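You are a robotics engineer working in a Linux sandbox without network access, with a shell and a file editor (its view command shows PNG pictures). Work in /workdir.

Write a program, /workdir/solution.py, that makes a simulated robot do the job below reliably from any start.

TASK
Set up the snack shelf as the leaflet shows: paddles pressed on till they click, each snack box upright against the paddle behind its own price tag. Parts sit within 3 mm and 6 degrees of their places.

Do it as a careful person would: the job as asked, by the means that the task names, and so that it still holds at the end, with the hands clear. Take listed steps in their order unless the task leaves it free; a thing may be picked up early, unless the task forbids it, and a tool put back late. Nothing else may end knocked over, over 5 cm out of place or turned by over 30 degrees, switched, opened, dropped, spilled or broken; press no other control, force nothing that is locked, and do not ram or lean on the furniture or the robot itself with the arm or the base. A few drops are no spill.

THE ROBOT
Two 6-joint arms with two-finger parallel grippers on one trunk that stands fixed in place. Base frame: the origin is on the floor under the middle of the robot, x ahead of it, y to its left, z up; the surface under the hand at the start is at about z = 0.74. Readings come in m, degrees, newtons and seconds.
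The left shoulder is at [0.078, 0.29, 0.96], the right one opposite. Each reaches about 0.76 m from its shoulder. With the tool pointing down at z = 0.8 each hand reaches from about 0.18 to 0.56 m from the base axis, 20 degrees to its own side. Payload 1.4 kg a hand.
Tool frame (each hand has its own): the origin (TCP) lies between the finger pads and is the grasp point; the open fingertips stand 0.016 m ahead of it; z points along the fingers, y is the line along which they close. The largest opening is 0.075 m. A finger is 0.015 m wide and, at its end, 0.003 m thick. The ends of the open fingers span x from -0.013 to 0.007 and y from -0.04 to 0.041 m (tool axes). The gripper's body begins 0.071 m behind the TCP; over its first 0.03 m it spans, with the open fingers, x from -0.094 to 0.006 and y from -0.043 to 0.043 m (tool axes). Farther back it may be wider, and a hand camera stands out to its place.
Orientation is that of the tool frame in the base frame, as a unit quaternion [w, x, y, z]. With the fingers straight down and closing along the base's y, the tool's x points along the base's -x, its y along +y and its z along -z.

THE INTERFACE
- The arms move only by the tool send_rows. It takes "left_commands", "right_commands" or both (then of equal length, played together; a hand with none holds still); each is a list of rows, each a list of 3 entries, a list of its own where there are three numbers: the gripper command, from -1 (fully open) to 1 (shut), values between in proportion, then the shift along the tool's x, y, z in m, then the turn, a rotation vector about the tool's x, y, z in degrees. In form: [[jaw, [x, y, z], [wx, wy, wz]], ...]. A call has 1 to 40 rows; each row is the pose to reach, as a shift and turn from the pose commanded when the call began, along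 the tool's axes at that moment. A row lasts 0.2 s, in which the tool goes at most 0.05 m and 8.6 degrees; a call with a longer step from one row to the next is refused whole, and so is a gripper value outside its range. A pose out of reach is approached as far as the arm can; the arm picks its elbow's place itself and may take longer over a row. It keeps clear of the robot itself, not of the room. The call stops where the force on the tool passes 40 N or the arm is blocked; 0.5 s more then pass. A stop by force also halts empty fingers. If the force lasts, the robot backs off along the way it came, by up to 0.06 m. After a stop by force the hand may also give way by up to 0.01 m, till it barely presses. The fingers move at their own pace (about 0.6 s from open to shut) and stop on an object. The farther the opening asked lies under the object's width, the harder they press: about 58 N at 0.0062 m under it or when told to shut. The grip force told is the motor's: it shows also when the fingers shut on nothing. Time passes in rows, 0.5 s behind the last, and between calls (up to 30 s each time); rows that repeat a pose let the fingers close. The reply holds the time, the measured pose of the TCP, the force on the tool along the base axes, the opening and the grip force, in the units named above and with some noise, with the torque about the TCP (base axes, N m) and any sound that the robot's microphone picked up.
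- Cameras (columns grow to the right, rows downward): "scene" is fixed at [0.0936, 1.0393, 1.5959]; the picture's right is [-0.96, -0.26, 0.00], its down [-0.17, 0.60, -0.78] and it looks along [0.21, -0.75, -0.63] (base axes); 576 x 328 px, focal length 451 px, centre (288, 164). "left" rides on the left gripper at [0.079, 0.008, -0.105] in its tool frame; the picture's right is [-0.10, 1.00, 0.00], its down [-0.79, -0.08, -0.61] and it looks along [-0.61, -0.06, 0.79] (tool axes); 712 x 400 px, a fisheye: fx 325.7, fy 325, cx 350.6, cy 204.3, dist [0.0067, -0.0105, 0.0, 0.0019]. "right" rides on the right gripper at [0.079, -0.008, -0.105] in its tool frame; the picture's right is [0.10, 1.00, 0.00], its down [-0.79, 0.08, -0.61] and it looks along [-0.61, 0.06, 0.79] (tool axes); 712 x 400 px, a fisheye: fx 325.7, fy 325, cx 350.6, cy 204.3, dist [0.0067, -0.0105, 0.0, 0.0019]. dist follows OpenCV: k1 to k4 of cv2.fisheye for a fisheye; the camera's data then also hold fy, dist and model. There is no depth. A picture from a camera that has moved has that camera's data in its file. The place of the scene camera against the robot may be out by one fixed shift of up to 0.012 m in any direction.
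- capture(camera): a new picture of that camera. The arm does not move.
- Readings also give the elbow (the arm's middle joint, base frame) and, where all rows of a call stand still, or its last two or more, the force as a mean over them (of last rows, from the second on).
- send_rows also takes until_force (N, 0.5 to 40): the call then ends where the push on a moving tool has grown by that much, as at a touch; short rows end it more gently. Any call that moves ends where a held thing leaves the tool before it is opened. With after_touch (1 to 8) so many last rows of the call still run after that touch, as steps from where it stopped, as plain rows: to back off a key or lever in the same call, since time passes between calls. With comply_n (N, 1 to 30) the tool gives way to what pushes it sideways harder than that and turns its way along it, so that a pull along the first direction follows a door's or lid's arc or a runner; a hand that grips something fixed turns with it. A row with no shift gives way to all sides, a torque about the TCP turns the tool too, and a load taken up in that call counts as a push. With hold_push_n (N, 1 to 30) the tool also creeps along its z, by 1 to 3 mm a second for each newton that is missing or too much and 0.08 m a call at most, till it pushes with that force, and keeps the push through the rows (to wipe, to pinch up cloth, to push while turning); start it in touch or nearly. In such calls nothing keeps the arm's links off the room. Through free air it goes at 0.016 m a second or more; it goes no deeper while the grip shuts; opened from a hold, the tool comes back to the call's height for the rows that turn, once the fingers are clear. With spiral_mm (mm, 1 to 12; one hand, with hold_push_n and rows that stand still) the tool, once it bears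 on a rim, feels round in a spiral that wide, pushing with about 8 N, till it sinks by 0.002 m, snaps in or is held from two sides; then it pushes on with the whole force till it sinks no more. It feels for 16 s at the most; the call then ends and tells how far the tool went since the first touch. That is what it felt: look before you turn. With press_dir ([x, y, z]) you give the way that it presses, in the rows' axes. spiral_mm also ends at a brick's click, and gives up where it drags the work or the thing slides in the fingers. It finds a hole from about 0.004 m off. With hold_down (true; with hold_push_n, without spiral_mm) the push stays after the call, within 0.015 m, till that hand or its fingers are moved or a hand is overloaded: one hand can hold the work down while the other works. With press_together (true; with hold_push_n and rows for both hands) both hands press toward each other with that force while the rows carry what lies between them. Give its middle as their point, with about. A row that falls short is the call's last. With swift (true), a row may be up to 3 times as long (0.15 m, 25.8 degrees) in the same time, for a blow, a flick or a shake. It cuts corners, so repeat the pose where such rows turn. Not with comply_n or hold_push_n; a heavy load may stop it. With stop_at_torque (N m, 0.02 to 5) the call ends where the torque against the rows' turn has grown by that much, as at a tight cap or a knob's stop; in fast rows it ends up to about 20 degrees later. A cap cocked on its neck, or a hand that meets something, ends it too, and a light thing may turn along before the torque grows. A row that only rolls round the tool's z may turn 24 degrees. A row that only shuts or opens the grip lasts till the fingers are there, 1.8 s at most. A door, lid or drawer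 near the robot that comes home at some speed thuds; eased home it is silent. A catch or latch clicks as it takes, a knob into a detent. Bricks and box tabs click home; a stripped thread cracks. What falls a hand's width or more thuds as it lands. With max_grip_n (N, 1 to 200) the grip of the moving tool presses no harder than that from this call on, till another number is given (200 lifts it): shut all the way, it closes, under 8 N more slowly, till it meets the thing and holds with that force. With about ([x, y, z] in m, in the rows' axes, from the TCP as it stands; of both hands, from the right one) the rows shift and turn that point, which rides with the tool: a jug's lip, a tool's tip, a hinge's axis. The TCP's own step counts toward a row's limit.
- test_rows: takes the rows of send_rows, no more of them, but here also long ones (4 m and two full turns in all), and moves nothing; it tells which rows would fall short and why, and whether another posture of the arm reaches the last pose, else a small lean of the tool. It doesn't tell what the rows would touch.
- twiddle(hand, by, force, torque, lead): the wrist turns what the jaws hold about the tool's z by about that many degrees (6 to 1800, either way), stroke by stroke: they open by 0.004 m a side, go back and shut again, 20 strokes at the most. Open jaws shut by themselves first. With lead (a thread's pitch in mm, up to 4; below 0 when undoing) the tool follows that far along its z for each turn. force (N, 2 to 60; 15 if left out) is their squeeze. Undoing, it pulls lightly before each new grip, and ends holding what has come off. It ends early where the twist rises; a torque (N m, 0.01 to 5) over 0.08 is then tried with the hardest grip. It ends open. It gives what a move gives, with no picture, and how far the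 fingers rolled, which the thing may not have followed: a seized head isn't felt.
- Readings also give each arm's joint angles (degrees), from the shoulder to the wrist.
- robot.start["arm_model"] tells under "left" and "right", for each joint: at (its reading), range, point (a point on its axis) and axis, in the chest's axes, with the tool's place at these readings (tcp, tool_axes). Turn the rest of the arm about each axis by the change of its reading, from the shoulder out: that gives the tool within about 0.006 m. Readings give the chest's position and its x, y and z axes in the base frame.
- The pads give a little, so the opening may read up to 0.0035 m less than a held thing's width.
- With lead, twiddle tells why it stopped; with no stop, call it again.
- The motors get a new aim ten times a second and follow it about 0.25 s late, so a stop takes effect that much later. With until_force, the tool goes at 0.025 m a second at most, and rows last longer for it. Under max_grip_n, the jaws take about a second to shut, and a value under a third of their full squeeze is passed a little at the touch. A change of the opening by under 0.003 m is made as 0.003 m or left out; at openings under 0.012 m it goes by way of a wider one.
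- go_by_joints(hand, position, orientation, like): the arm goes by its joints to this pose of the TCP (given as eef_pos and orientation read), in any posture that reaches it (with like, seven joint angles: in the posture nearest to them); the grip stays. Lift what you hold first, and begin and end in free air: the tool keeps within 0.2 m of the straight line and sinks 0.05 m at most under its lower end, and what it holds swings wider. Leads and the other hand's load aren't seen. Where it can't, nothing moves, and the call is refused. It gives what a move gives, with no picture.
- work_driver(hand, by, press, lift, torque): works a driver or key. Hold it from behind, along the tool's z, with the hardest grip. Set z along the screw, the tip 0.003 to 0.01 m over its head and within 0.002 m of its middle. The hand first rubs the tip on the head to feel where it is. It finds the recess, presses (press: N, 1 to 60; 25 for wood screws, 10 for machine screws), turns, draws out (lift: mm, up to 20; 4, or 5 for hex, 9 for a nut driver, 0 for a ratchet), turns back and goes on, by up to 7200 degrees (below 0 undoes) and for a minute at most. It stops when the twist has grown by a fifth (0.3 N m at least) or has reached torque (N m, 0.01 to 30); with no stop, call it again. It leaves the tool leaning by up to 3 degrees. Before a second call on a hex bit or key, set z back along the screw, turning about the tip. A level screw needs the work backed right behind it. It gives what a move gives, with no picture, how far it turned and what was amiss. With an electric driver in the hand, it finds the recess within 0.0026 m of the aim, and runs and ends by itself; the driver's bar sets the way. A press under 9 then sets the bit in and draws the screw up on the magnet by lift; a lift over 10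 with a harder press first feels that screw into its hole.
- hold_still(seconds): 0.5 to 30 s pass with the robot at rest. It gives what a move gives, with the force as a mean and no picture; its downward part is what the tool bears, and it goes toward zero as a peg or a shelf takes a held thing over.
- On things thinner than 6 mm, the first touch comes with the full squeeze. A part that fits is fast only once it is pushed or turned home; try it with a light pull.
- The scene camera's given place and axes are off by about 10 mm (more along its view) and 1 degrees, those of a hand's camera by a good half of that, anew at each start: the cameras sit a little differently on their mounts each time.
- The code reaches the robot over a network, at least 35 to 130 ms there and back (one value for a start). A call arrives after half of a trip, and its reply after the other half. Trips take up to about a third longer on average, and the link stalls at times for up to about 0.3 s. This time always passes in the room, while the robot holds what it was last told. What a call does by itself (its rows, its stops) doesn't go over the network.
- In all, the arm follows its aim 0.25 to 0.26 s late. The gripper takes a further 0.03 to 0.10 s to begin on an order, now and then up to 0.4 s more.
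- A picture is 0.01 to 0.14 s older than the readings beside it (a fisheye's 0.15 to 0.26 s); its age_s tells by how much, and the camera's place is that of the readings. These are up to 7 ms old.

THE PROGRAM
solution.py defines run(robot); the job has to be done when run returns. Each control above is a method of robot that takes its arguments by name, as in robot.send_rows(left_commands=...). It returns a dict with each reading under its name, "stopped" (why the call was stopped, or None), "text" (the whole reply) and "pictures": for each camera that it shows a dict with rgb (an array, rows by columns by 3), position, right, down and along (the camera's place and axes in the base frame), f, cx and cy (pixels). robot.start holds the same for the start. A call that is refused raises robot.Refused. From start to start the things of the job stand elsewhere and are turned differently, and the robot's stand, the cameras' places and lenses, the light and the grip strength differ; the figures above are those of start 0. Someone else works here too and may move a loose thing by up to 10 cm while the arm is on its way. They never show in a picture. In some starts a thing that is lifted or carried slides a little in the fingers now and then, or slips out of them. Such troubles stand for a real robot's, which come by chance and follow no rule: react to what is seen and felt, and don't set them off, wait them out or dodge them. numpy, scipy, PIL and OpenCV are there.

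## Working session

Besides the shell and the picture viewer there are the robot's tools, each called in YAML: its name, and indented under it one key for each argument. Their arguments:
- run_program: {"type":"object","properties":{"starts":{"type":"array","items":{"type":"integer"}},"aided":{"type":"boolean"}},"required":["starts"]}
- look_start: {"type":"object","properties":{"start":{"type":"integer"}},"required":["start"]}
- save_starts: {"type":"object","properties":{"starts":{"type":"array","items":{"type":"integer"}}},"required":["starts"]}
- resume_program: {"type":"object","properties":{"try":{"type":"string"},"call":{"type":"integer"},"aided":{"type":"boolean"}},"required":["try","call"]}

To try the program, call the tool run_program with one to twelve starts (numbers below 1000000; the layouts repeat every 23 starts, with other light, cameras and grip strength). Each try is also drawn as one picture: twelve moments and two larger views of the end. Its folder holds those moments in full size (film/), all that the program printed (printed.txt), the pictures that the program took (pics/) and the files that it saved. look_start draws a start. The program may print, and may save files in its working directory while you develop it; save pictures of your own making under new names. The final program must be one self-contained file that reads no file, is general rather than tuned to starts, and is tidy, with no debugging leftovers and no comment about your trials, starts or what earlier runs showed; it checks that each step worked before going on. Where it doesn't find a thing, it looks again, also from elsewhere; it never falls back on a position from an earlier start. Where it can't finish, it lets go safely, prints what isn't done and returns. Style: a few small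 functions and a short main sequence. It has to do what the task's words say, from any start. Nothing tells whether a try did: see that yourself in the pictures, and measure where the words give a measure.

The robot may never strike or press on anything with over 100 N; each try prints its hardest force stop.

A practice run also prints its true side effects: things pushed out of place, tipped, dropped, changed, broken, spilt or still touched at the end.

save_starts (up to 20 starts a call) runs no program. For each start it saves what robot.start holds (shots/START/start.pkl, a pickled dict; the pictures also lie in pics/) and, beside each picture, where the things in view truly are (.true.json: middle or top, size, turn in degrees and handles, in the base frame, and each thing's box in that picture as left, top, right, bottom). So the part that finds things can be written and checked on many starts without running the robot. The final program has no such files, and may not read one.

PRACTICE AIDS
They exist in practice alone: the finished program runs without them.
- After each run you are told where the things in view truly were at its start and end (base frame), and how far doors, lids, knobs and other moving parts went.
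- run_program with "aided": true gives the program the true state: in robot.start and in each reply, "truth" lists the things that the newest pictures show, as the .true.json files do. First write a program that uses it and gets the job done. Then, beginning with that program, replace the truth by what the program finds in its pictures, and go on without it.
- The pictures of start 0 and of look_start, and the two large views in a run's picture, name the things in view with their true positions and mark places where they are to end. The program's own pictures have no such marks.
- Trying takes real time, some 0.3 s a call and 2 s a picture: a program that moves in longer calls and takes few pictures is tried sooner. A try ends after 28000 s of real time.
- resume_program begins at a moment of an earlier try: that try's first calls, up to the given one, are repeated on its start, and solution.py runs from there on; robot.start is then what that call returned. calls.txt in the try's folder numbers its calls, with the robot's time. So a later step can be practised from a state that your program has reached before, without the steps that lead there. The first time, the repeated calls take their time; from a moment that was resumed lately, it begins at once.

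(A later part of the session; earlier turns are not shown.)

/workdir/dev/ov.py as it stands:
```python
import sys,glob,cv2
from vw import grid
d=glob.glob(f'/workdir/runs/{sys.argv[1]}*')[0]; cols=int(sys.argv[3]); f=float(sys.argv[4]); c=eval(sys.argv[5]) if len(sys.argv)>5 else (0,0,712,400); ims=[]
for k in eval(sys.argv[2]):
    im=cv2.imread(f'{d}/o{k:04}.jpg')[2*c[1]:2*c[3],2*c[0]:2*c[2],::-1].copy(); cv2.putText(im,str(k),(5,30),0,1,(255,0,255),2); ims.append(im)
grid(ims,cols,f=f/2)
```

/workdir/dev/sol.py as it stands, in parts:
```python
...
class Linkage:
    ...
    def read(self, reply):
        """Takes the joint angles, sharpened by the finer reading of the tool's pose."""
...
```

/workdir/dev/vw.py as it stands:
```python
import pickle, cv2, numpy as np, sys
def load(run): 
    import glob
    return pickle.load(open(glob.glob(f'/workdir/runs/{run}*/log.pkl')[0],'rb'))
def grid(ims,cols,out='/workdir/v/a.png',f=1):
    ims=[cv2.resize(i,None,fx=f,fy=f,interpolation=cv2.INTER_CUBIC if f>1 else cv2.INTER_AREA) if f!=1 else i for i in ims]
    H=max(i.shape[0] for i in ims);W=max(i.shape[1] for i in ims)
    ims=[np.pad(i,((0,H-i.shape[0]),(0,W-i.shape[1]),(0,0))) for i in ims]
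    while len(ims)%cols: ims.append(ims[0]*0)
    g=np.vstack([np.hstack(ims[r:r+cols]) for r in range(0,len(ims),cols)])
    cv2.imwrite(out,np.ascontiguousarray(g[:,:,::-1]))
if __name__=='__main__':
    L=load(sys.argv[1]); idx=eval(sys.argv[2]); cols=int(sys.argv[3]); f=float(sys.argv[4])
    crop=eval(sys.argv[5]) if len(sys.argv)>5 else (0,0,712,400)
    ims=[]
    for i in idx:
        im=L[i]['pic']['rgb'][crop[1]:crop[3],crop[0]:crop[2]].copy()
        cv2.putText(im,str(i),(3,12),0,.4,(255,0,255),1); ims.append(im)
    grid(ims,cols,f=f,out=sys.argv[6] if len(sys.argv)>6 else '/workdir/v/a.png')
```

```bash
cd /workdir; ./sm 029; ./lg 029_start3 385 440 "CHECKP|fit (track|paddle)"
```

```text
029_start1 | 44:trL42h 53>s | 63:trR42h 72>s | 82:trR42h 90>s | 100:trR42h 108>s | 119:trL42hh 130>s | 143:trL42h 151>s | 161:trL42h 169>s 
    | 182:paR54h 191>ssss 226>s | 236:paL54h 245>s* | 258:paR54h 267>ssss 299>s* | 315:paR54h 323>s* 
    | 338:diR3h 346>ssss 381>s | 395:diR3h 403>ss 
    | 425:yTR50hh 435>ssss | 471:yTL50hh 482>ss <501 reach> <504 reach> <506 stopped in row 4 (left hand): the force on the tool passed its li> <508 stopped in row 4 (left hand): the force on the tool passed its li> <510 stopped in row 8 (left hand): the force on the tool passed its li>s <514 stopped in row 4 (left hand): the force on the tool passed its li> <517 stopped in row 6 (left hand): the force on the tool passed its li> <519 stopped in row 4 (left hand): the force on the tool passed its li> <521 stopped in row 4 (left hand): the force on the tool passed its li> <523 stopped in row 4 (left hand): the force on the tool passed its li> <526 stopped in row 4 (left hand): the force on the tool passed its li> <528 stopped in row 4 (left hand): the force on the tool passed its li> <530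 stopped in row 4 (left hand): the force on the tool passed its li> <532 stopped in row 8 (left hand): the force on the tool passed its li>s LOOK535 LOOK576 LOOK618 LOOK660 LOOK702 LOOK744 LOOK786 CUT end800
029_start11 -green tag -paddle -paddle LOOK43 -green tag -paddle -paddle | 85:trL42(17)h 94>s | 104:trR42h 113>ssss 141>s | 151:trR42h 159>s | 169:trR42h 177>s | 187:trR42h 195>ssss 240>s | 253:trR42hh 263>s | 273:trR42hh 283>s | 293:trR42h 301>s | 311:trL42(14)hhh 324>s | 334:trR42 !!339:MISSING track LOOK339 -green tag -paddle -green tag | 409:trR42hh 419>ssss 459>s | 474:trR42hh 484>ssss 513>ssss 
    | 544:paR54h 552>s | 562:paR4h 570>s* | 584:paR54h 592>s* | 606:paR54h 614>s | 624:paR54h 632>ss <658 stopped in row 8 (right hand): the force on the tool passed its l> <660 stopped in row 6 (right hand): the force on the tool passed its l> <661 stopped (right hand): the force on the tool passed its limit at 4> <667 stopped in row 14 (right hand): the force on the tool passed its >ss 683>s | 693:paR4hh 703>sss* 
    | 745:diR3hh 755>sss CUT end800
029_start3 -divider LOOK44 | 86:trL42h 95>s | 105:trL42h 113>s | 123:trL42h 131>s | 141:trL42hhh 153>s | 167:trL42(15)h 175>s | 185:trR42h 194>ss | 212:trL9(29)hhhh 227>s | 237:trR42hh 248>s 
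    | 258:paR54h 266>ssss 303>sss* | 334:paR54h 342>s* | 358:paR54h 366>s* 
    | 380:diR3hhh 392>ssss 431>ssss 471>sss !!512:MISSING shelf LOOK512 LOOK534 LOOK568 LOOK606 LOOK642 LOOK678 LOOK714 LOOK752 LOOK788 CUT end800
029_start7 | 44:trL42(14)h 53>s | 63:trL42h 71>s | 81:trL42(13)h 89>s | 99:trL42h 107>s | 118:trL42(14)h 126>s | 136:trL42h 144>s 
    | 155:paR54h 164>s | 174:paL54h 183>s* | 196:paR24(27)h 205>s | 215:paR33(17)h 223>s | 234:paL54h 243>s* | 257:paR24(31)h 266>s | 277:paR33(17)h 285>s | 295:paL54h 304>s* | 318:paL54hh 328>s <339 stopped in row 7 (left hand): the arm was blocked; the commanded >s <352 stopped in row 8 (left hand): the arm was blocked; the commanded >ss 368>ssss 396>ssss 424>ssss 452>ssss 480>ssss 508>ssss 536>ssss 564>ssss 592>ssss UNDONE1 end621
[385] moved [-4.5 -0.9 4.9 -5.8 -1.5 -2.5] [ 1. 1. 1. -1. 1. 1.] 107.68 [1.2, -1.7, 3.1]
[386] fit shelf 0.88 n365 s3.6
[386] fit divider 0.88 n79 s1.5
[386] fit divider 0.81 n79 s1.6
[386] hover miss [ 1.2 -2.2 1.1 0.1 -0.1 0.2]
[387] moved [-0.7 1.4 -1.2 0.5 -0.5 0.3] [ 1. 1. 1. -1. 1. 1.] 107.68 [1.1, -0.4, 3.3]
[388] fit shelf 0.87 n370 s1.2
[388] fit divider 0.91 n79 s0.4
[388] fit divider 0.93 n79 s0.5
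[388] hover miss [-0.4 -0.4 0.6 0. 0. 0.1]
[389] moved [-1. 2.4 -0.9 0.7 -0.5 0.5] [ 1. 1. 1. -1. 1. 1.] 109.74 [0.2, -1.2, 4.3]
[390] grip [-1.1 0.7 -1.1 -0.1 -0.3 -0.1] 1.9 55.8
[391] moved [0.7 4.2 3.2 0.2 1.9 0.1] [ 1. -1. -1. 1. 1. 1.] 107.99 [-0.9, -1.7, -5.1]
[392] fit shelf 0.87 n407 s1.2
[392] fit divider 0.90 n78 s1.5
[392] fit divider 0.87 n67 s1.3
[392] PLAN divider 1.7 right False to [528.7 -9.1 11.8]
[393] moved [9. 9.5 4.4 0.4 0.7 3. ] [ 1. -1. 1. -1. 1. 1.] 49.23 [11.7, 8.5, 0.1]
[394] fit shelf 0.81 n158 s1.4
[394] fit divider 0.35 n68 s0.9
[395] moved [ 3.9 0.8 -7. 4.3 2.8 1.6] [-1. 1. 1. -1. -1. -1.] 49.03 [-0.4, 1.4, 2.1]
[395] above [ 3.1 0.6 2.8 -0.3 0. 0.1]
[396] moved [ 0.9 -2.5 -0.5 0.6 -1. 1.5] [-1. 1. 1. -1. 1. -1.] 51.04 [0.0, 1.2, 2.3]
[397] fit shelf 0.90 n145 s0.8
[397] fit divider 0.80 n59 s7.5
[398] moved [-0.7 -0.6 -0.6 3.3 1.4 -1. ] [-1. 1. 1. -1. 1. -1.] 68.31 [-1.9, -0.4, 2.8]
[398] above [-2.1 -0.8 0.4 -0.1 0.2 -0.2]
[399] moved [ 0.6 3.7 -1.9 5.3 2.1 -2.8] [-1. 1. 1. -1. 1. -1.] 68.35 [-2.8, -0.7, 1.0]
[399] above [-2.2 2. -3.3 0.4 0.7 0.2]
[400] moved [-1.3 1.9 -4.1 1.2 -2.1 -1.9] [-1. 1. 1. -1. 1. -1.] 68.35 [0.0, 2.0, 2.1]
[400] above [ 0.1 -1.4 0.5 -0. -0.1 0.1]
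[401] moved [-2.2 -1.5 1.4 -1.6 -0.8 -3.1] [-1. 1. 1. -1. 1. -1.] 69.37 [0.9, 1.2, 2.7]
[401] sunk [-1.7 -1.6 27.9 -0.2 -0. 0.1] [2.4 1.2]
[402] moved [-2.3 -8.3 1. -7.1 0.5 -3.3] [-1. 1. 1. -1. 1. -1.] 70.14 [1.2, 1.4, 3.8]
[402] sunk [ 0.6 -10. 19.6 -1.3 -0.6 0. ] [ 6.6 10.4]
[403] fit shelf 0.78 n111 s1.5
[403] fit divider 0.63 n28 s1.3
[403] seen [ 1.8 2. 15.5 3.6 -0.2 2.4] [ 5.8 20.8]
[404] moved [-2.9 5.5 12.3 -7.7 -0.2 -2.8] [-1. -1. -1. 1. 1. -1.] 61.33 [-1.0, 0.9, -5.6]
[405] moved [-2.3 11.1 0.2 2. 0.6 -0.9] [ 1. -1. 1. -1. 1. 1.] 72.81 [11.5, 6.0, 0.6]
[406] fit shelf 0.79 n98 s1.6
[406] fit divider 0.34 n84 s1.1
[407] moved [ 1.5 -4.3 4.4 -2.4 -0.3 0.4] [-1. 1. 1. -1. 1. -1.] 74.76 [1.1, 1.0, 3.8]
[408] fit shelf 0.85 n111 s0.7
[408] fit divider 0.31 n83 s0.6
[409] moved [-0.1 -1.7 0.6 0.4 2.3 0.3] [-1. 1. 1. -1. 1. -1.] 75.72 [0.3, 0.8, 3.5]
[409] sunk [-0.5 -0.9 28.1 -0.2 0.1 -0.2] [1.3 1.3]
[410] moved [ 0.4 -2.2 -0.8 1.2 3.8 0.1] [-1. 1. 1. -1. 1. -1.] 76.43 [0.2, 1.1, 3.2]
[410] sunk [-0.2 -5.1 13.3 -0.3 0.1 -0.2] [1.6 2.8]
[411] moved [ 0.3 -9.2 -4. -7.3 2.3 -0. ] [-1. 1. 1. -1. -1. -1.] 77.46 [-2.2, 0.6, 4.9]
[411] sunk [ 5.3 -13.9 9. -1.8 -1. -0.1] [10.1 15.6]
[412] fit shelf 0.77 n116 s1.2
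[412] fit divider 0.76 n34 s0.0
[412] seen [ 5.4 -13.8 8.8 -1.8 -0.9 0.1] [14.9 11.4]
[413] moved [-1.8 2.7 11.8 -6.7 -1.7 -0.1] [-1. -1. -1. 1. -1. -1.] 68.19 [-1.1, -0.6, -4.3]
[414] moved [-1.4 1.9 6.6 -5.6 -0.5 -1.6] [ 1. -1. 1. 1. 1. 1.] 72.8 [10.1, 5.2, -0.1]
[415] fit shelf 0.76 n102 s0.9
[415] fit divider 0.00 n0 s0.0
[416] moved [ 0.8 -2.4 -2.2 1.7 1.7 2.8] [-1. 1. 1. -1. 1. -1.] 74.89 [0.3, 1.8, 2.9]
[417] fit shelf 0.77 n106 s1.3
[417] fit divider 0.49 n38 s2.0
[418] moved [ 1.1 -1.3 -3.5 2.2 2.5 1.7] [-1. 1. 1. -1. 1. -1.] 75.76 [-0.1, 0.9, 3.7]
[418] sunk [ 0.1 -2.5 30.1 -0.3 -0.1 -0.2] [1.9 3.5]
[419] moved [-0.5 -2.9 -1.3 1.3 -3.4 -0.5] [-1. 1. 1. -1. -1. -1.] 76.47 [0.0, 2.3, 3.6]
[419] sunk [ 0.2 -5.2 14.3 -0.1 -0.3 0.2] [1.6 3.5]
[420] moved [ 0.4 -9.7 -3.6 -6.1 -3.3 0.2] [-1. 1. 1. -1. -1. -1.] 77.5 [-0.3, 1.5, 5.6]
[420] sunk [ 5.4 -12.8 9. -1.5 -1.3 0.2] [ 9.6 15.1]
[421] fit shelf 0.81 n117 s1.0
[421] fit divider 0.64 n25 s0.1
[421] seen [ 5.4 -12.8 9.2 -1.5 -1.2 0.4] [14.2 11.3]
[422] moved [-1.2 7.3 3.3 -0.6 -0.4 -0.1] [-1. -1. -1. 1. -1. -1.] 68.23 [-0.5, 0.3, -5.3]
[423] moved [ 0.7 2.7 1.7 -0.3 1.2 1.4] [ 1. -1. 1. 1. 1. 1.] 72.79 [9.1, 4.0, 0.2]
[424] fit shelf 0.71 n105 s0.6
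[424] fit divider 0.40 n14 s0.0
[425] moved [-1.6 -3.9 1.2 -1.5 -2.7 -0.1] [-1. 1. 1. -1. 1. -1.] 74.17 [0.9, 0.7, 3.3]
[426] fit shelf 0.80 n109 s1.4
[426] fit divider 0.32 n14 s0.2
[427] moved [-0.1 -0.5 0.1 -3.4 -0.4 0.1] [-1. 1. 1. -1. 1. -1.] 75.07 [-0.7, 0.7, 4.0]
[427] sunk [ 2.9 -2.9 28.1 -0.3 -0.2 -0. ] [2. 1.6]
[428] moved [ 0.6 -3.7 3.1 -3.7 1.4 0.3] [-1. 1. 1. -1. 1. -1.] 75.78 [0.1, 1.7, 3.6]
[428] sunk [ 2.4 -5.8 13.3 -0.4 -0.2 -0. ] [1.3 3. ]
[429] moved [ 0.6 -10. -2.5 -7.3 2.3 -1.5] [-1. 1. 1. -1. 1. -1.] 76.82 [-3.6, -1.6, 4.7]
[429] sunk [ 6.2 -14.2 8.8 -1.8 -0.9 0. ] [ 9.2 15.3]
[430] fit shelf 0.81 n116 s0.6
[430] fit divider 0.59 n31 s0.1
[430] seen [ 6.5 -14.1 9. -1.8 -0.9 0.2] [15.7 11.5]
[431] moved [-2. 4.8 8.6 -4.4 -0.5 -3.3] [-1. -1. -1. 1. 1. -1.] 67.65 [0.0, -0.3, -5.0]
[431] PLAN divider 8.6 right False to [529.3 -9.3 11.7]
[432] moved [-0.2 2.9 1.7 -1.3 1. -2.7] [ 1. -1. 1. 1. 1. 1.] 72.81 [6.3, 3.1, -1.3]
[433] fit shelf 0.78 n103 s1.0
[433] fit divider 0.00 n0 s0.0
[434] moved [-0.6 -0.8 -5.3 4.3 0.8 -1.8] [-1. 1. 1. -1. 1. -1.] 75.19 [-0.6, 1.7, 3.3]
[435] fit shelf 0.80 n102 s1.2
[435] fit divider 0.37 n14 s0.4
[436] moved [ 2.9 0.4 -5.5 3.7 2.7 -0.7] [-1. 1. 1. -1. 1. -1.] 75.96 [1.3, 1.3, 3.5]
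[436] sunk [ 2. -0.4 29.2 -0.3 0.2 0.2] [2.3 2.6]
[437] moved [ 1.9 -0.4 -0.9 2.8 0.1 1. ] [-1. 1. 1. -1. -1. -1.] 76.66 [-0.9, 0.9, 3.2]
[437] sunk [ 1.2 -1.9 11.4 0.1 0. 0.1] [2.1 0.6]
[438] moved [ 1.8 -7.2 -6.7 -8.4 -0.4 0.6] [-1. 1. 1. -1. -1. -1.] 77.69 [-1.1, 1.3, 4.4]
[438] sunk [ 8.1 -13.5 9. -1.8 -1.3 0.2] [11.9 15.6]
[439] fit shelf 0.74 n133 s1.2
[439] fit divider 0.30 n31 s1.8
[439] seen [ 7.1 -13.8 9.2 -1.9 -1.1 0. ] [15.6 11.8]
[440] moved [-2. 9.7 -4.5 5.8 -1.3 -1.3] [-1. -1. -1. 1. -1. -1.] 68.23 [0.0, 0.7, -5.3]
```

```bash
cd /workdir; ls runs/029_start3 | grep -v '^o0\|^c0' ; cat runs/029_start3/printed.txt | head -30; python3 - <<E
import json,glob
f=sorted(glob.glob('/workdir/shots/3/pics/*.true.json'))
print(f); print(open(f[-1]).read()[:2500])
E
```

```text
calls.pkl
calls.txt
film
film.png
log.txt
obs.pkl
pics
printed.txt
solution.py
start.pkl
['/workdir/shots/3/pics/000_left.true.json', '/workdir/shots/3/pics/000_right.true.json', '/workdir/shots/3/pics/000_scene.true.json']
{"time_s": 0.0, "things": [{"name": "spare snack shelf", "centre": [0.529, -0.057, 0.775], "size": [0.274, 0.188, 0.07], "yaw": -94.0, "tilt": 0, "foot_top_z": [0.74, 0.81], "box": [234, 105, 331, 194]}, {"name": "lane divider", "centre": [0.492, -0.234, 0.775], "size": [0.003, 0.168, 0.062], "yaw": -91.0, "tilt": 0, "foot_top_z": [0.744, 0.806], "box": [288, 102, 341, 124]}, {"name": "lane divider", "centre": [0.491, -0.278, 0.775], "size": [0.003, 0.168, 0.062], "yaw": -91.0, "tilt": 0, "foot_top_z": [0.744, 0.806], "box": [292, 96, 343, 120]}, {"name": "pusher track", "centre": [0.331, 0.062, 0.755], "size": [0.042, 0.16, 0.03], "yaw": -131.0, "tilt": 0, "foot_top_z": [0.74, 0.77], "box": [325, 172, 381, 220]}, {"name": "yellow price tag", "centre": [0.374, -0.333, 0.761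], "size": [0.05, 0.004, 0.034], "yaw": -53.0, "tilt": 0, "foot_top_z": [0.744, 0.778]}, {"name": "yellow oat bites box", "centre": [0.439, 0.408, 0.787], "size": [0.066, 0.036, 0.095], "yaw": -69.0, "tilt": 0, "foot_top_z": [0.74, 0.835], "box": [256, 265, 280, 328]}, {"name": "pusher track", "centre": [0.641, 0.2, 0.755], "size": [0.042, 0.16, 0.03], "yaw": -27.0, "tilt": 0, "foot_top_z": [0.74, 0.77], "box": [180, 186, 244, 234]}, {"name": "red price tag", "centre": [0.316, -0.376, 0.761], "size": [0.05, 0.004, 0.034], "yaw": -53.0, "tilt": 0, "foot_top_z": [0.744, 0.778]}, {"name": "red raisins box", "centre": [0.449, 0.304, 0.787], "size": [0.066, 0.036, 0.095], "yaw": -106.0, "tilt": 0, "foot_top_z": [0.74, 0.835], "box": [262, 221, 295, 279]}, {"name": "pusher track", "centre": [0.521, 0.21, 0.755], "size": [0.042, 0.16, 0.03], "yaw": 3.0, "tilt": 0, "foot_top_z": [0.74, 0.77], "box": [241, 195, 277, 253]}, {"name": "green price tag", "centre": [0.345, -0.354, 0.761], "size": [0.05, 0.004, 0.034], "yaw": -53.0, "tilt": 0, "foot_top_z": [0.744, 0.778]}, {"name": "green apple chips box", "centre": [0.46, -0.436, 0.787], "size": [0.066, 0.036, 0.095], "yaw": -115.0, "tilt": 0, "foot_top_z": [0.74, 0.835], "box": [325, 68, 344, 98]}, {"name": "pusher paddle", "centre": [0.669, -0.333, 0.777], "size": [0.054, 0.026, 0.075], "yaw": -83.0, "tilt": 0, "foot_top_z": [0.74, 0.815], "box": [264, 78, 274, 105]}, {"name": "pusher paddle", "centre": [0.535, -0.344, 0.777], "size": [0.054, 0.026, 0.075], "yaw": -97.0, "tilt": 0, "foot_top_z": [0.74, 0.815], "box": [306, 83, 315, 98]}, {"name": "pusher paddle", "centre": [0.543, -0.454, 0.777], "size": [0.054, 0.026, 0.075], "yaw": -84.0, "tilt":
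```

```bash
cd /workdir; dev/py ov.py 029_start3 "[397,403,408,412,421,430]" 2 1.1
```

```text
(no output)
```

View /workdir/v/a.png

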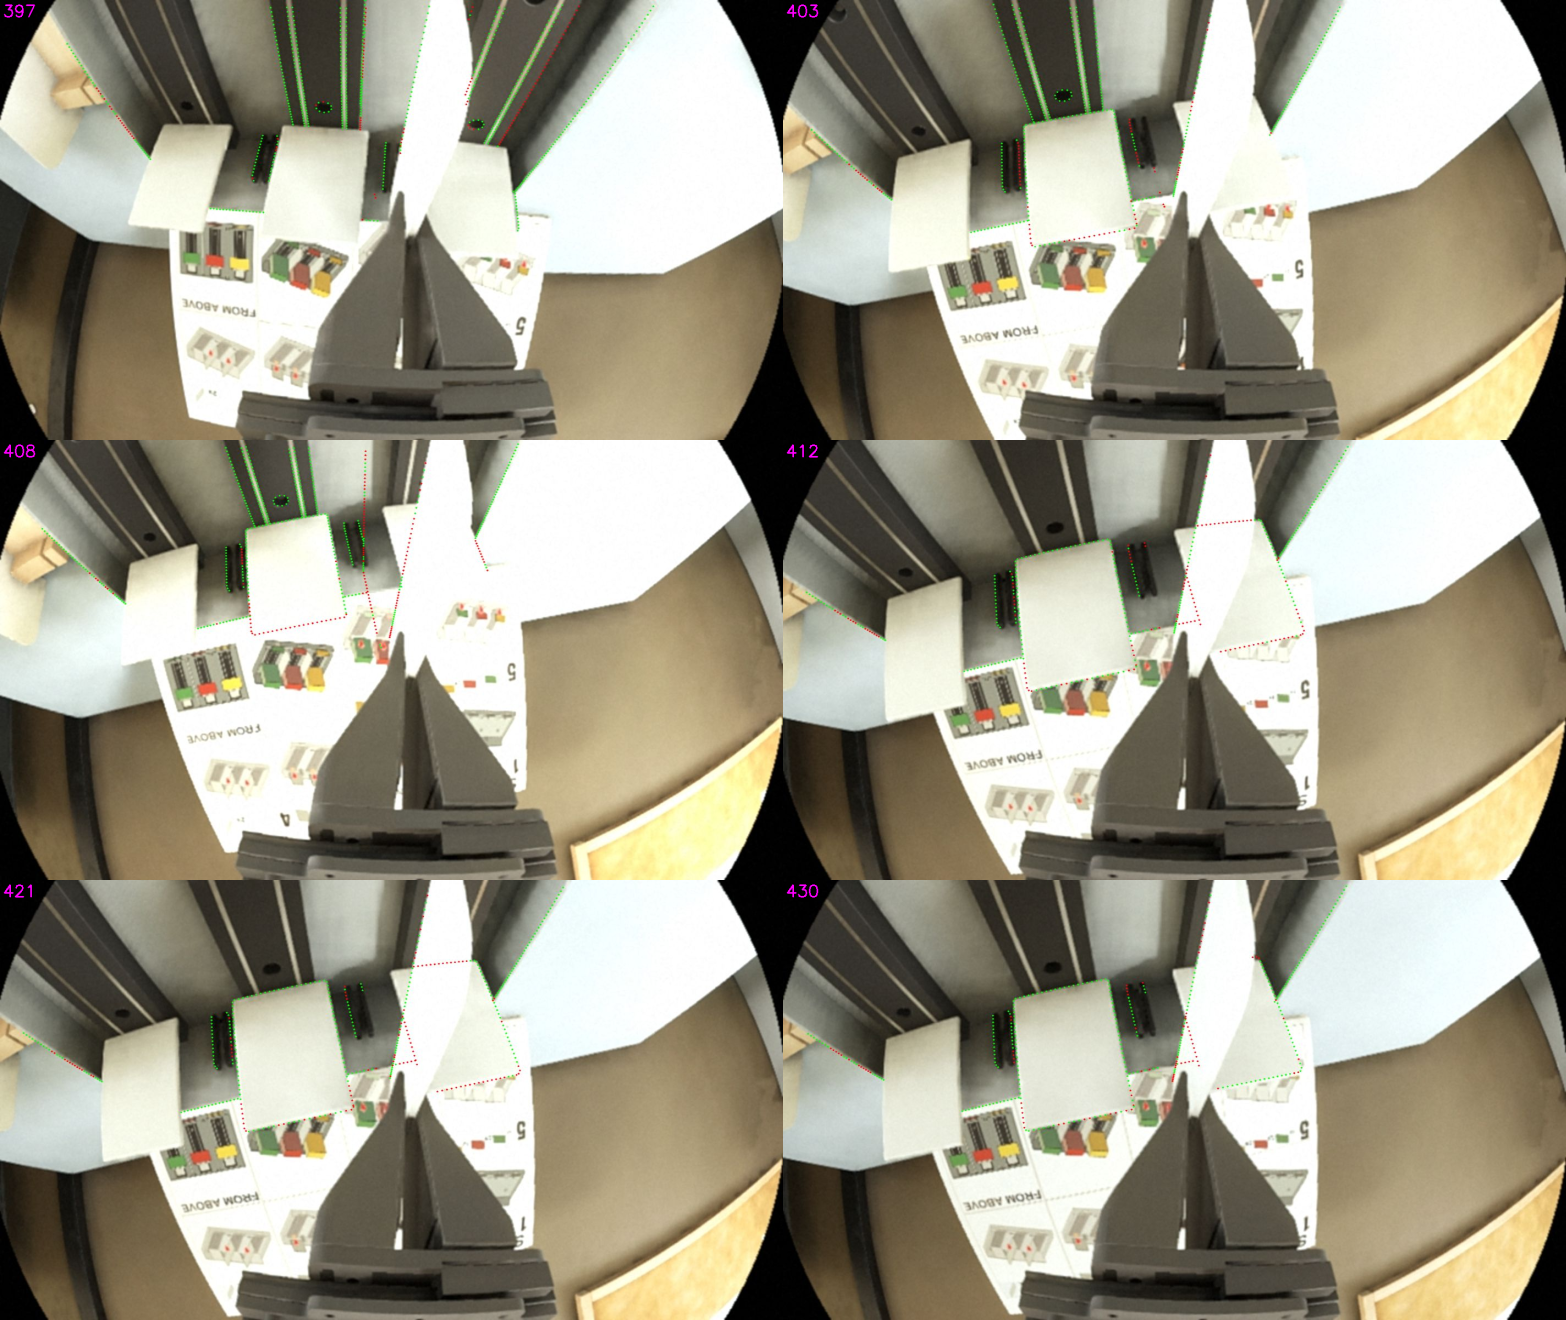

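```bash
cd /workdir; ./lg 029_start11 85 250 "CHECKP|moved|hover|STOCK|ERR" | awk '/fit/{sub(/^\[[0-9]*\] fit /,""); printf " (%s)", $0; next}{printf "\n%s",$0}' | cut -c1-260
```

```text
[85] PLAN track 17.4 left 42 to [240. 40. 0.] (shelf 1.00 n29 s0.7) (yellow box 0.00 n0 s0.0) (track 1.00 n342 s1.7) (shelf 0.98 n48 s0.4) (yellow box 0.00 n0 s0.0) (track 0.99 n354 s1.0)
[92] grip [-2. 1.9 -1.8 -0.3 -0.6 0.2] 41.3 59.2 (shelf 0.70 n84 s0.6) (yellow box 0.00 n0 s0.0) (track 0.98 n270 s0.8)
[94] PLAN track 19.9 left False to [280. 40. 0.] (shelf 0.94 n337 s2.4) (yellow box 0.00 n0 s0.0) (track 0.91 n269 s0.5) (shelf 0.96 n325 s1.7) (yellow box 0.00 n0 s0.0) (track 0.92 n269 s0.3)
[99] sunk [ 0.9 -1.2 1.7 0.1 -0.5 0.2] [1.8 6. ] (shelf 0.95 n329 s1.4) (yellow box 0.00 n0 s0.0) (track 0.91 n268 s0.3)
[100] seen [ 0.5 -1.1 2.2 0.1 -0.4 0.2] [1.4 2.5] (shelf 0.89 n354 s0.9) (track 0.92 n139 s1.3) (track 0.97 n354 s2.8)
[104] released [ 0.4 -1.5 0.1 -0. -0. 0.6]
[104] PLAN track 8.9 right 42 to [ 529.1 -131.5 12.1] (shelf 0.82 n278 s3.0) (track 0.94 n137 s2.3) (track 0.89 n349 s3.3) (shelf 0.80 n280 s1.9) (track 0.93 n132 s1.7) (track 0.92 n361 s2.1)
[111] grip [ 0. -0.1 -0.2 0.1 0.1 0. ] 41.1 59.0 (shelf 0.83 n275 s3.2) (track 0.93 n129 s0.8) (track 0.91 n280 s1.0)
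[113] PLAN track 16.5 right False to [ 240. -280. 0.] (red tag 0.81 n34 s1.9) (shelf 0.85 n113 s1.2) (track 0.91 n276 s0.5) (red tag 0.88 n45 s1.4) (shelf 0.98 n69 s1.5) (track 0.89 n273 s0.3)
[118] sunk [ 0.6 5.3 4.4 1.3 0.1 -0.2] [ 5.4 10.3] (red tag 0.80 n47 s1.9) (shelf 1.00 n65 s1.5) (track 0.89 n273 s0.4)
[119] seen [-0.3 4.8 4.8 1.1 0.3 -0.2] [5. 6.4] (red tag 0.91 n38 s0.4) (shelf 0.84 n93 s1.1) (track 0.92 n274 s0.2) (red tag 0.96 n42 s0.4) (shelf 0.94 n77 s0.9) (track 0.88 n273 s0.2)
[125] sunk [-1.1 2.5 4.6 1.1 0.5 -0.1] [ 3.1 10.4] (red tag 0.87 n44 s1.1) (shelf 0.94 n68 s1.6) (track 0.89 n273 s0.2)
[126] seen [-1.5 2.1 5. 1. 0.6 -0. ] [2.7 6.6] (shelf 0.82 n107 s0.9) (red tag 0.70 n30 s0.7) (track 0.90 n273 s0.2) (red tag 0.92 n43 s1.2) (shelf 0.98 n73 s0.6) (track 0.90 n272 s0.1)
[132] sunk [-1.8 3.2 5. 1. 0.5 -0.2] [ 3.2 10.5] (red tag 0.85 n44 s0.6) (shelf 0.95 n67 s0.6) (track 0.91 n272 s0.2)
[133] seen [-2.1 3.1 5.1 0.9 0.5 -0.2] [4. 6.6] (shelf 0.76 n106 s0.4) (red tag 0.81 n33 s1.2) (track 0.91 n272 s0.2) (red tag 0.88 n41 s0.4) (shelf 0.89 n78 s0.7) (track 0.90 n272 s0.2)
[139] sunk [-3.1 1.1 4.7 0.9 0.5 -0. ] [ 3.5 10.2] (red tag 0.87 n42 s0.4) (shelf 0.96 n69 s0.7) (track 0.90 n273 s0.2)
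[140] seen [-3.3 0.9 4.8 1. 0.5 -0. ] [3.5 6.4]
[141] PLAN track 26.2 right False to [ 240. -280. 0.] (shelf 0.80 n106 s0.4) (red tag 0.79 n27 s1.0) (track 0.91 n273 s0.2) (red tag 0.91 n43 s0.2) (shelf 0.94 n80 s0.6) (track 0.89 n273 s0.1)
[146] sunk [-0.9 3.5 4.4 1. 0.5 -0.1] [3.7 9.9] (red tag 0.85 n44 s1.5) (shelf 0.93 n68 s1.5) (track 0.90 n273 s0.3)
[147] seen [-1.5 2.9 4.7 1. 0.6 -0. ] [3.3 6.3] (red tag 0.66 n33 s0.1) (shelf 0.75 n112 s1.1) (track 0.86 n358 s5.7)
[151] released [-0. 4. 1.8 0.7 -0.4 -0.1]
[151] PLAN track 11.9 right 42 to [ 528.6 -131.7 12.1] (shelf 0.84 n205 s1.3) (red tag 0.00 n0 s0.0) (track 0.87 n291 s3.3) (shelf 0.81 n143 s1.7) (red tag 0.00 n0 s0.0) (track 0.87 n318 s2.2)
[157] grip [-1.4 -2. -0.2 0.5 0.1 -0.4] 41.3 58.7 (shelf 0.81 n113 s0.5) (red tag 0.92 n12 s0.8) (track 0.88 n305 s1.1)
[159] PLAN track 21.2 right False to [ 240. -280. 0.] (shelf 0.77 n119 s1.3) (red tag 0.00 n0 s0.0) (track 0.87 n305 s0.3) (shelf 0.93 n105 s1.9) (red tag 0.86 n21 s1.7) (track 0.86 n304 s0.3)
[164] sunk [ 0.2 0.1 2.6 0.2 0. -0.3] [0.6 6.9] (shelf 0.92 n117 s1.7) (red tag 0.77 n22 s0.9) (track 0.86 n304 s1.5)
[165] seen [-0.5 0.2 2.8 0.9 0.2 -0.3] [1. 4.] (shelf 0.79 n184 s0.9) (red tag 0.00 n0 s0.0) (track 0.86 n300 s4.2)
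[169] released [-0.9 0. 1.5 0.5 -0.2 -0.4]
[169] PLAN track 11.7 right 42 to [ 528.2 -132.2 12.1] (shelf 0.86 n208 s0.7) (red tag 0.00 n0 s0.0) (track 0.87 n293 s1.8) (shelf 0.86 n145 s1.1) (red tag 0.00 n0 s0.0) (track 0.86 n318 s2.1)
[175] grip [ 0.1 -1. 0. 0. -0.2 0.3] 41.1 59.2 (shelf 0.77 n118 s0.4) (red tag 0.00 n0 s0.0) (track 0.88 n302 s1.0)
[177] PLAN track 19.6 right False to [ 240. -200. 0.] (shelf 0.89 n363 s2.2) (red tag 0.00 n0 s0.0) (track 0.90 n304 s0.5) (shelf 0.94 n254 s3.2) (red tag 0.00 n0 s0.0) (track 0.88 n303 s0.3)
[182] sunk [-0.4 1. 1.6 0.1 0.3 -0.6] [1.7 5.8] (shelf 0.93 n242 s2.5) (red tag 0.00 n0 s0.0) (track 0.88 n303 s0.8)
[183] seen [-1.2 0.6 1.8 0.3 0.5 -0.6] [2.2 2.4] (shelf 0.93 n354 s2.3) (red tag 0.00 n0 s0.0) (track 0.94 n302 s4.6)
[187] released [-1.1 2.1 1.9 0. -0.3 -0.5]
[187] PLAN track 11.0 right 42 to [ 528.3 -132.2 12.1] (shelf 0.95 n349 s3.8) (red tag 0.00 n0 s0.0) (track 0.98 n293 s1.6) (shelf 0.94 n307 s1.3) (red tag 0.00 n0 s0.0) (track 0.95 n319 s1.4)
[193] grip [-1.6 -2.5 0.4 0.5 -0.3 -0.6] 41.3 58.9 (shelf 0.91 n346 s1.9) (red tag 0.00 n0 s0.0) (track 0.92 n305 s1.1)
[195] PLAN track 18.1 right False to [ 528.4 -132.1 12.1] (divider 0.00 n0 s0.0) (track 0.64 n94 s0.5) (shelf 0.92 n268 s2.3) (track 0.85 n262 s2.1)
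[198] above [-3.1 11.8 15.7 2. 0.6 -1.7]
[199] above [-7.5 5.7 13.8 0.8 1.7 -1. ]
[200] above [-6.3 4.5 11.9 0.7 1.6 -0.7] (divider 0.00 n0 s0.0) (track 0.58 n16 s1.5) (shelf 0.86 n265 s1.1) (track 0.74 n135 s1.9)
[203] above [-1.4 -1.3 5.4 -0.1 0.5 0.1]
[204] above [-2.3 -1.3 4.3 -0.1 0.4 -0.3]
[205] above [-2.9 -1.9 3.8 -0.7 0.7 -0. ]
[206] sunk [-5.8 -5.6 15.3 -1.4 1.3 -0.3] [ 8.5 21.7] (divider 0.00 n0 s0.0) (track 0.00 n0 s0.0) (shelf 0.87 n55 s1.5) (track 0.00 n0 s0.0)
[207] seen [-7.6 -5.2 17. -1.4 1.7 -0.4] [ 9.8 19.6] (divider 0.00 n0 s0.0) (track 0.79 n14 s1.3) (shelf 0.84 n181 s3.4) (track 0.09 n59 s1.0) (divider 0.00 n0 s0.0) (track 0.00 n0 s0.0) (shelf 0.89 n65 s0.8) (track 0.15 n21 s0.1)
[213] above [-3.2 -0.6 5.2 -0.5 0.6 -0.1]
[214] above [-3.8 -1. 4.8 -0.7 0.7 0. ]
[215] above [-4.5 -3.1 4.4 -0.9 0.8 0.2]
[216] sunk [-5.6 -6.6 15.6 -1.7 1. 0. ] [ 8.4 22.3] (divider 0.00 n0 s0.0) (track 0.00 n0 s0.0) (shelf 0.85 n55 s1.9) (track 0.00 n0 s0.0)
[217] seen [-5.9 -7.2 16.8 -1.7 1.1 0.1] [ 9.5 19.5] (divider 0.00 n0 s0.0) (track 0.79 n15 s0.5) (shelf 0.81 n190 s2.4) (track 0.16 n69 s2.2) (divider 0.00 n0 s0.0) (track 0.00 n0 s0.0) (shelf 0.90 n72 s1.0) (track 0.00 n24 s0.1)
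[223] above [-1.1 -4.7 0.3 -0.1 0.8 0.7]
[224] above [-1.4 -4.6 -0.1 -0.1 0.7 0.4]
[225] above [-1. -4.4 1.3 -0.3 0.6 0.7]
[226] sunk [ 0.4 -4. 11.7 0.2 0.6 0.7] [ 5.5 16.1] (divider 0.00 n0 s0.0) (track 0.00 n0 s0.0) (shelf 0.85 n59 s2.2) (track 0.00 n0 s0.0)
[227] seen [-0.8 -2.8 12.5 0.2 0.7 0.4] [ 3.3 13.1] (divider 0.00 n0 s0.0) (track 0.74 n14 s0.8) (shelf 0.83 n172 s2.3) (track 0.14 n47 s0.7)
[231] above [ 8.5 3.5 -10. 0.6 -1.8 0.1]
[232] above [ 6.6 3.1 -8.6 0.7 -1.3 -0.1]
[233] above [ 3.5 3.2 -4.3 0.4 -0.9 -0.2] (divider 0.00 n0 s0.0) (track 0.00 n0 s0.0) (shelf 0.92 n71 s0.6) (track 0.92 n27 s4.1)
[236] above [ 0.5 2.3 -1. 0.2 -0.4 -0.2]
[237] above [-0.4 0.8 -1.6 -0.3 -0.3 -0.5]
[238] sunk [-3.4 -0.7 9.7 -1.3 0.6 -0.3] [ 4.5 15.7] (divider 0.00 n0 s0.0) (track 0.00 n0 s0.0) (shelf 0.91 n70 s1.3) (track 0.00 n0 s0.0)
[239] seen [-4.2 -1.5 10.5 -1.3 0.8 -0.3] [ 4.9 12.6]
[240] PLAN track 24.1 right False to [240. -80. 0.] (shelf 0.80 n213 s3.8) (red tag 0.00 n0 s0.0) (track 0.72 n85 s0.9)
[243] above [ 6.9 9.1 -8.9 2.1 -1.7 -0.6]
[244] above [ 4.3 6. -5.7 1.7 -1. -0.7]
[245] above [ 2. 4.2 -3.8 0.9 -0.4 -0.2] (shelf 0.91 n141 s3.4) (red tag 0.00 n0 s0.0) (track 0.71 n84 s0.5)
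[248] sunk [-2.2 -2.1 1.1 -0.3 0.1 -0.7] [4. 5.6] (shelf 0.85 n142 s1.9) (yellow tag 0.00 n0 s0.0) (track 0.71 n83 s1.1)
[249] seen [-3.3 -2.2 1.5 0.1 0.4 -0.8] [5. 1.8]
```

View /workdir/runs/029_start11/film.png

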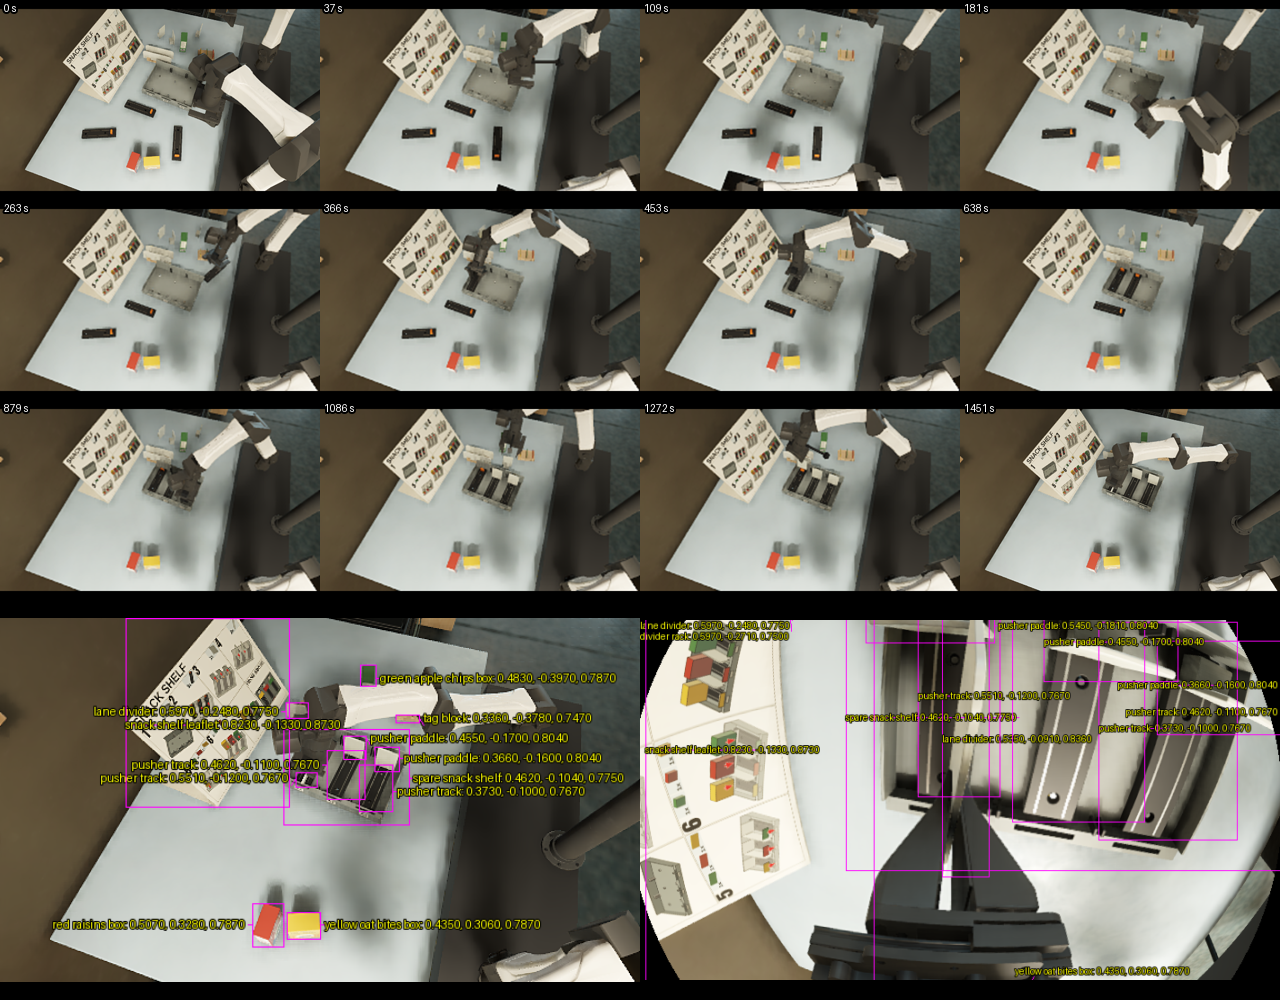

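```bash
cd /workdir; ls runs/029_start11/o0{19,20,21,22,23,24}* | xargs -n1 basename | tr '\n' ' '; ./lg 029_start11 195 208 "CHECKP" | head -40; dev/py ov.py 029_start11 "[197,202,207,210]" 2 1.0
```

```text
o0191.jpg o0195.jpg o0197.jpg o0202.jpg o0207.jpg o0210.jpg o0212.jpg o0217.jpg o0220.jpg o0222.jpg o0227.jpg o0230.jpg o0235.jpg o0239.jpg o0242.jpg o0247.jpg o0249.jpg [195] fit shelf 0.91 n346 s1.9
[195] fit red tag 0.00 n0 s0.0
[195] fit track 0.92 n305 s1.1
[195] PLAN track 18.1 right False to [ 528.4 -132.1 12.1]
[196] moved [-1.6 4.6 -9. 17.7 3.3 -0.7] [-1. 1. 1. -1. -1. -1.] 54.49 [9.0, 4.1, 4.3]
[197] fit divider 0.00 n0 s0.0
[197] fit track 0.64 n94 s0.5
[197] fit shelf 0.92 n268 s2.3
[197] fit track 0.85 n262 s2.1
[198] moved [ -5.6 -15.9 -8. 23.8 22.9 7.3] [ 1. 1. 1. -1. 1. 1.] 65.49 [2.5, -1.5, 7.5]
[198] above [-3.1 11.8 15.7 2. 0.6 -1.7]
[199] moved [ -3.9 -13.1 -8. 8. 15.2 3.1] [ 1. 1. 1. -1. 1. 1.] 65.51 [-5.6, -3.7, 5.1]
[199] above [-7.5 5.7 13.8 0.8 1.7 -1. ]
[200] moved [ -2.7 -12.6 -4.2 4.5 13.7 2. ] [ 1. 1. 1. -1. 1. 1.] 65.51 [-2.4, -3.4, 3.5]
[200] above [-6.3 4.5 11.9 0.7 1.6 -0.7]
[201] moved [ -2.4 -23.2 -5.6 13.1 16.6 4.5] [ 1. 1. 1. -1. 1. 1.] 67.54 [0.1, -0.9, 8.2]
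[202] fit divider 0.00 n0 s0.0
[202] fit track 0.58 n16 s1.5
[202] fit shelf 0.86 n265 s1.1
[202] fit track 0.74 n135 s1.9
[203] moved [ 1.3 -5.8 -2.2 2.3 0.7 0.1] [ 1. 1. 1. -1. 1. 1.] 77.51 [1.9, -1.0, 2.1]
[203] above [-1.4 -1.3 5.4 -0.1 0.5 0.1]
[204] moved [ 0.7 -3.7 -2.9 -0.1 1.1 3.9] [ 1. 1. 1. -1. 1. 1.] 77.5 [0.2, -1.6, 3.7]
[204] above [-2.3 -1.3 4.3 -0.1 0.4 -0.3]
[205] moved [-0.5 -3.5 0.1 -5.8 -3.7 0.9] [ 1. 1. 1. -1. 1. 1.] 77.5 [2.0, -0.8, 4.7]
[205] above [-2.9 -1.9 3.8 -0.7 0.7 -0. ]
[206] moved [ 0.9 -19.9 -4. 2.4 -7.4 7.8] [ 1. 1. 1. -1. 1. 1.] 78.22 [0.1, -2.3, 9.7]
[206] sunk [-5.8 -5.6 15.3 -1.4 1.3 -0.3] [ 8.5 21.7]
[207] fit divider 0.00 n0 s0.0
[207] fit track 0.00 n0 s0.0
[207] fit shelf 0.87 n55 s1.5
[207] fit track 0.00 n0 s0.0
[207] seen [-7.6 -5.2 17. -1.4 1.7 -0.4] [ 9.8 19.6]
[208] moved [ 1.8 11.6 0.1 1.4 5. 2.2] [ 1. -1. -1. 1. 1. 1.] 76.8 [2.1, -1.1, -4.9]
```

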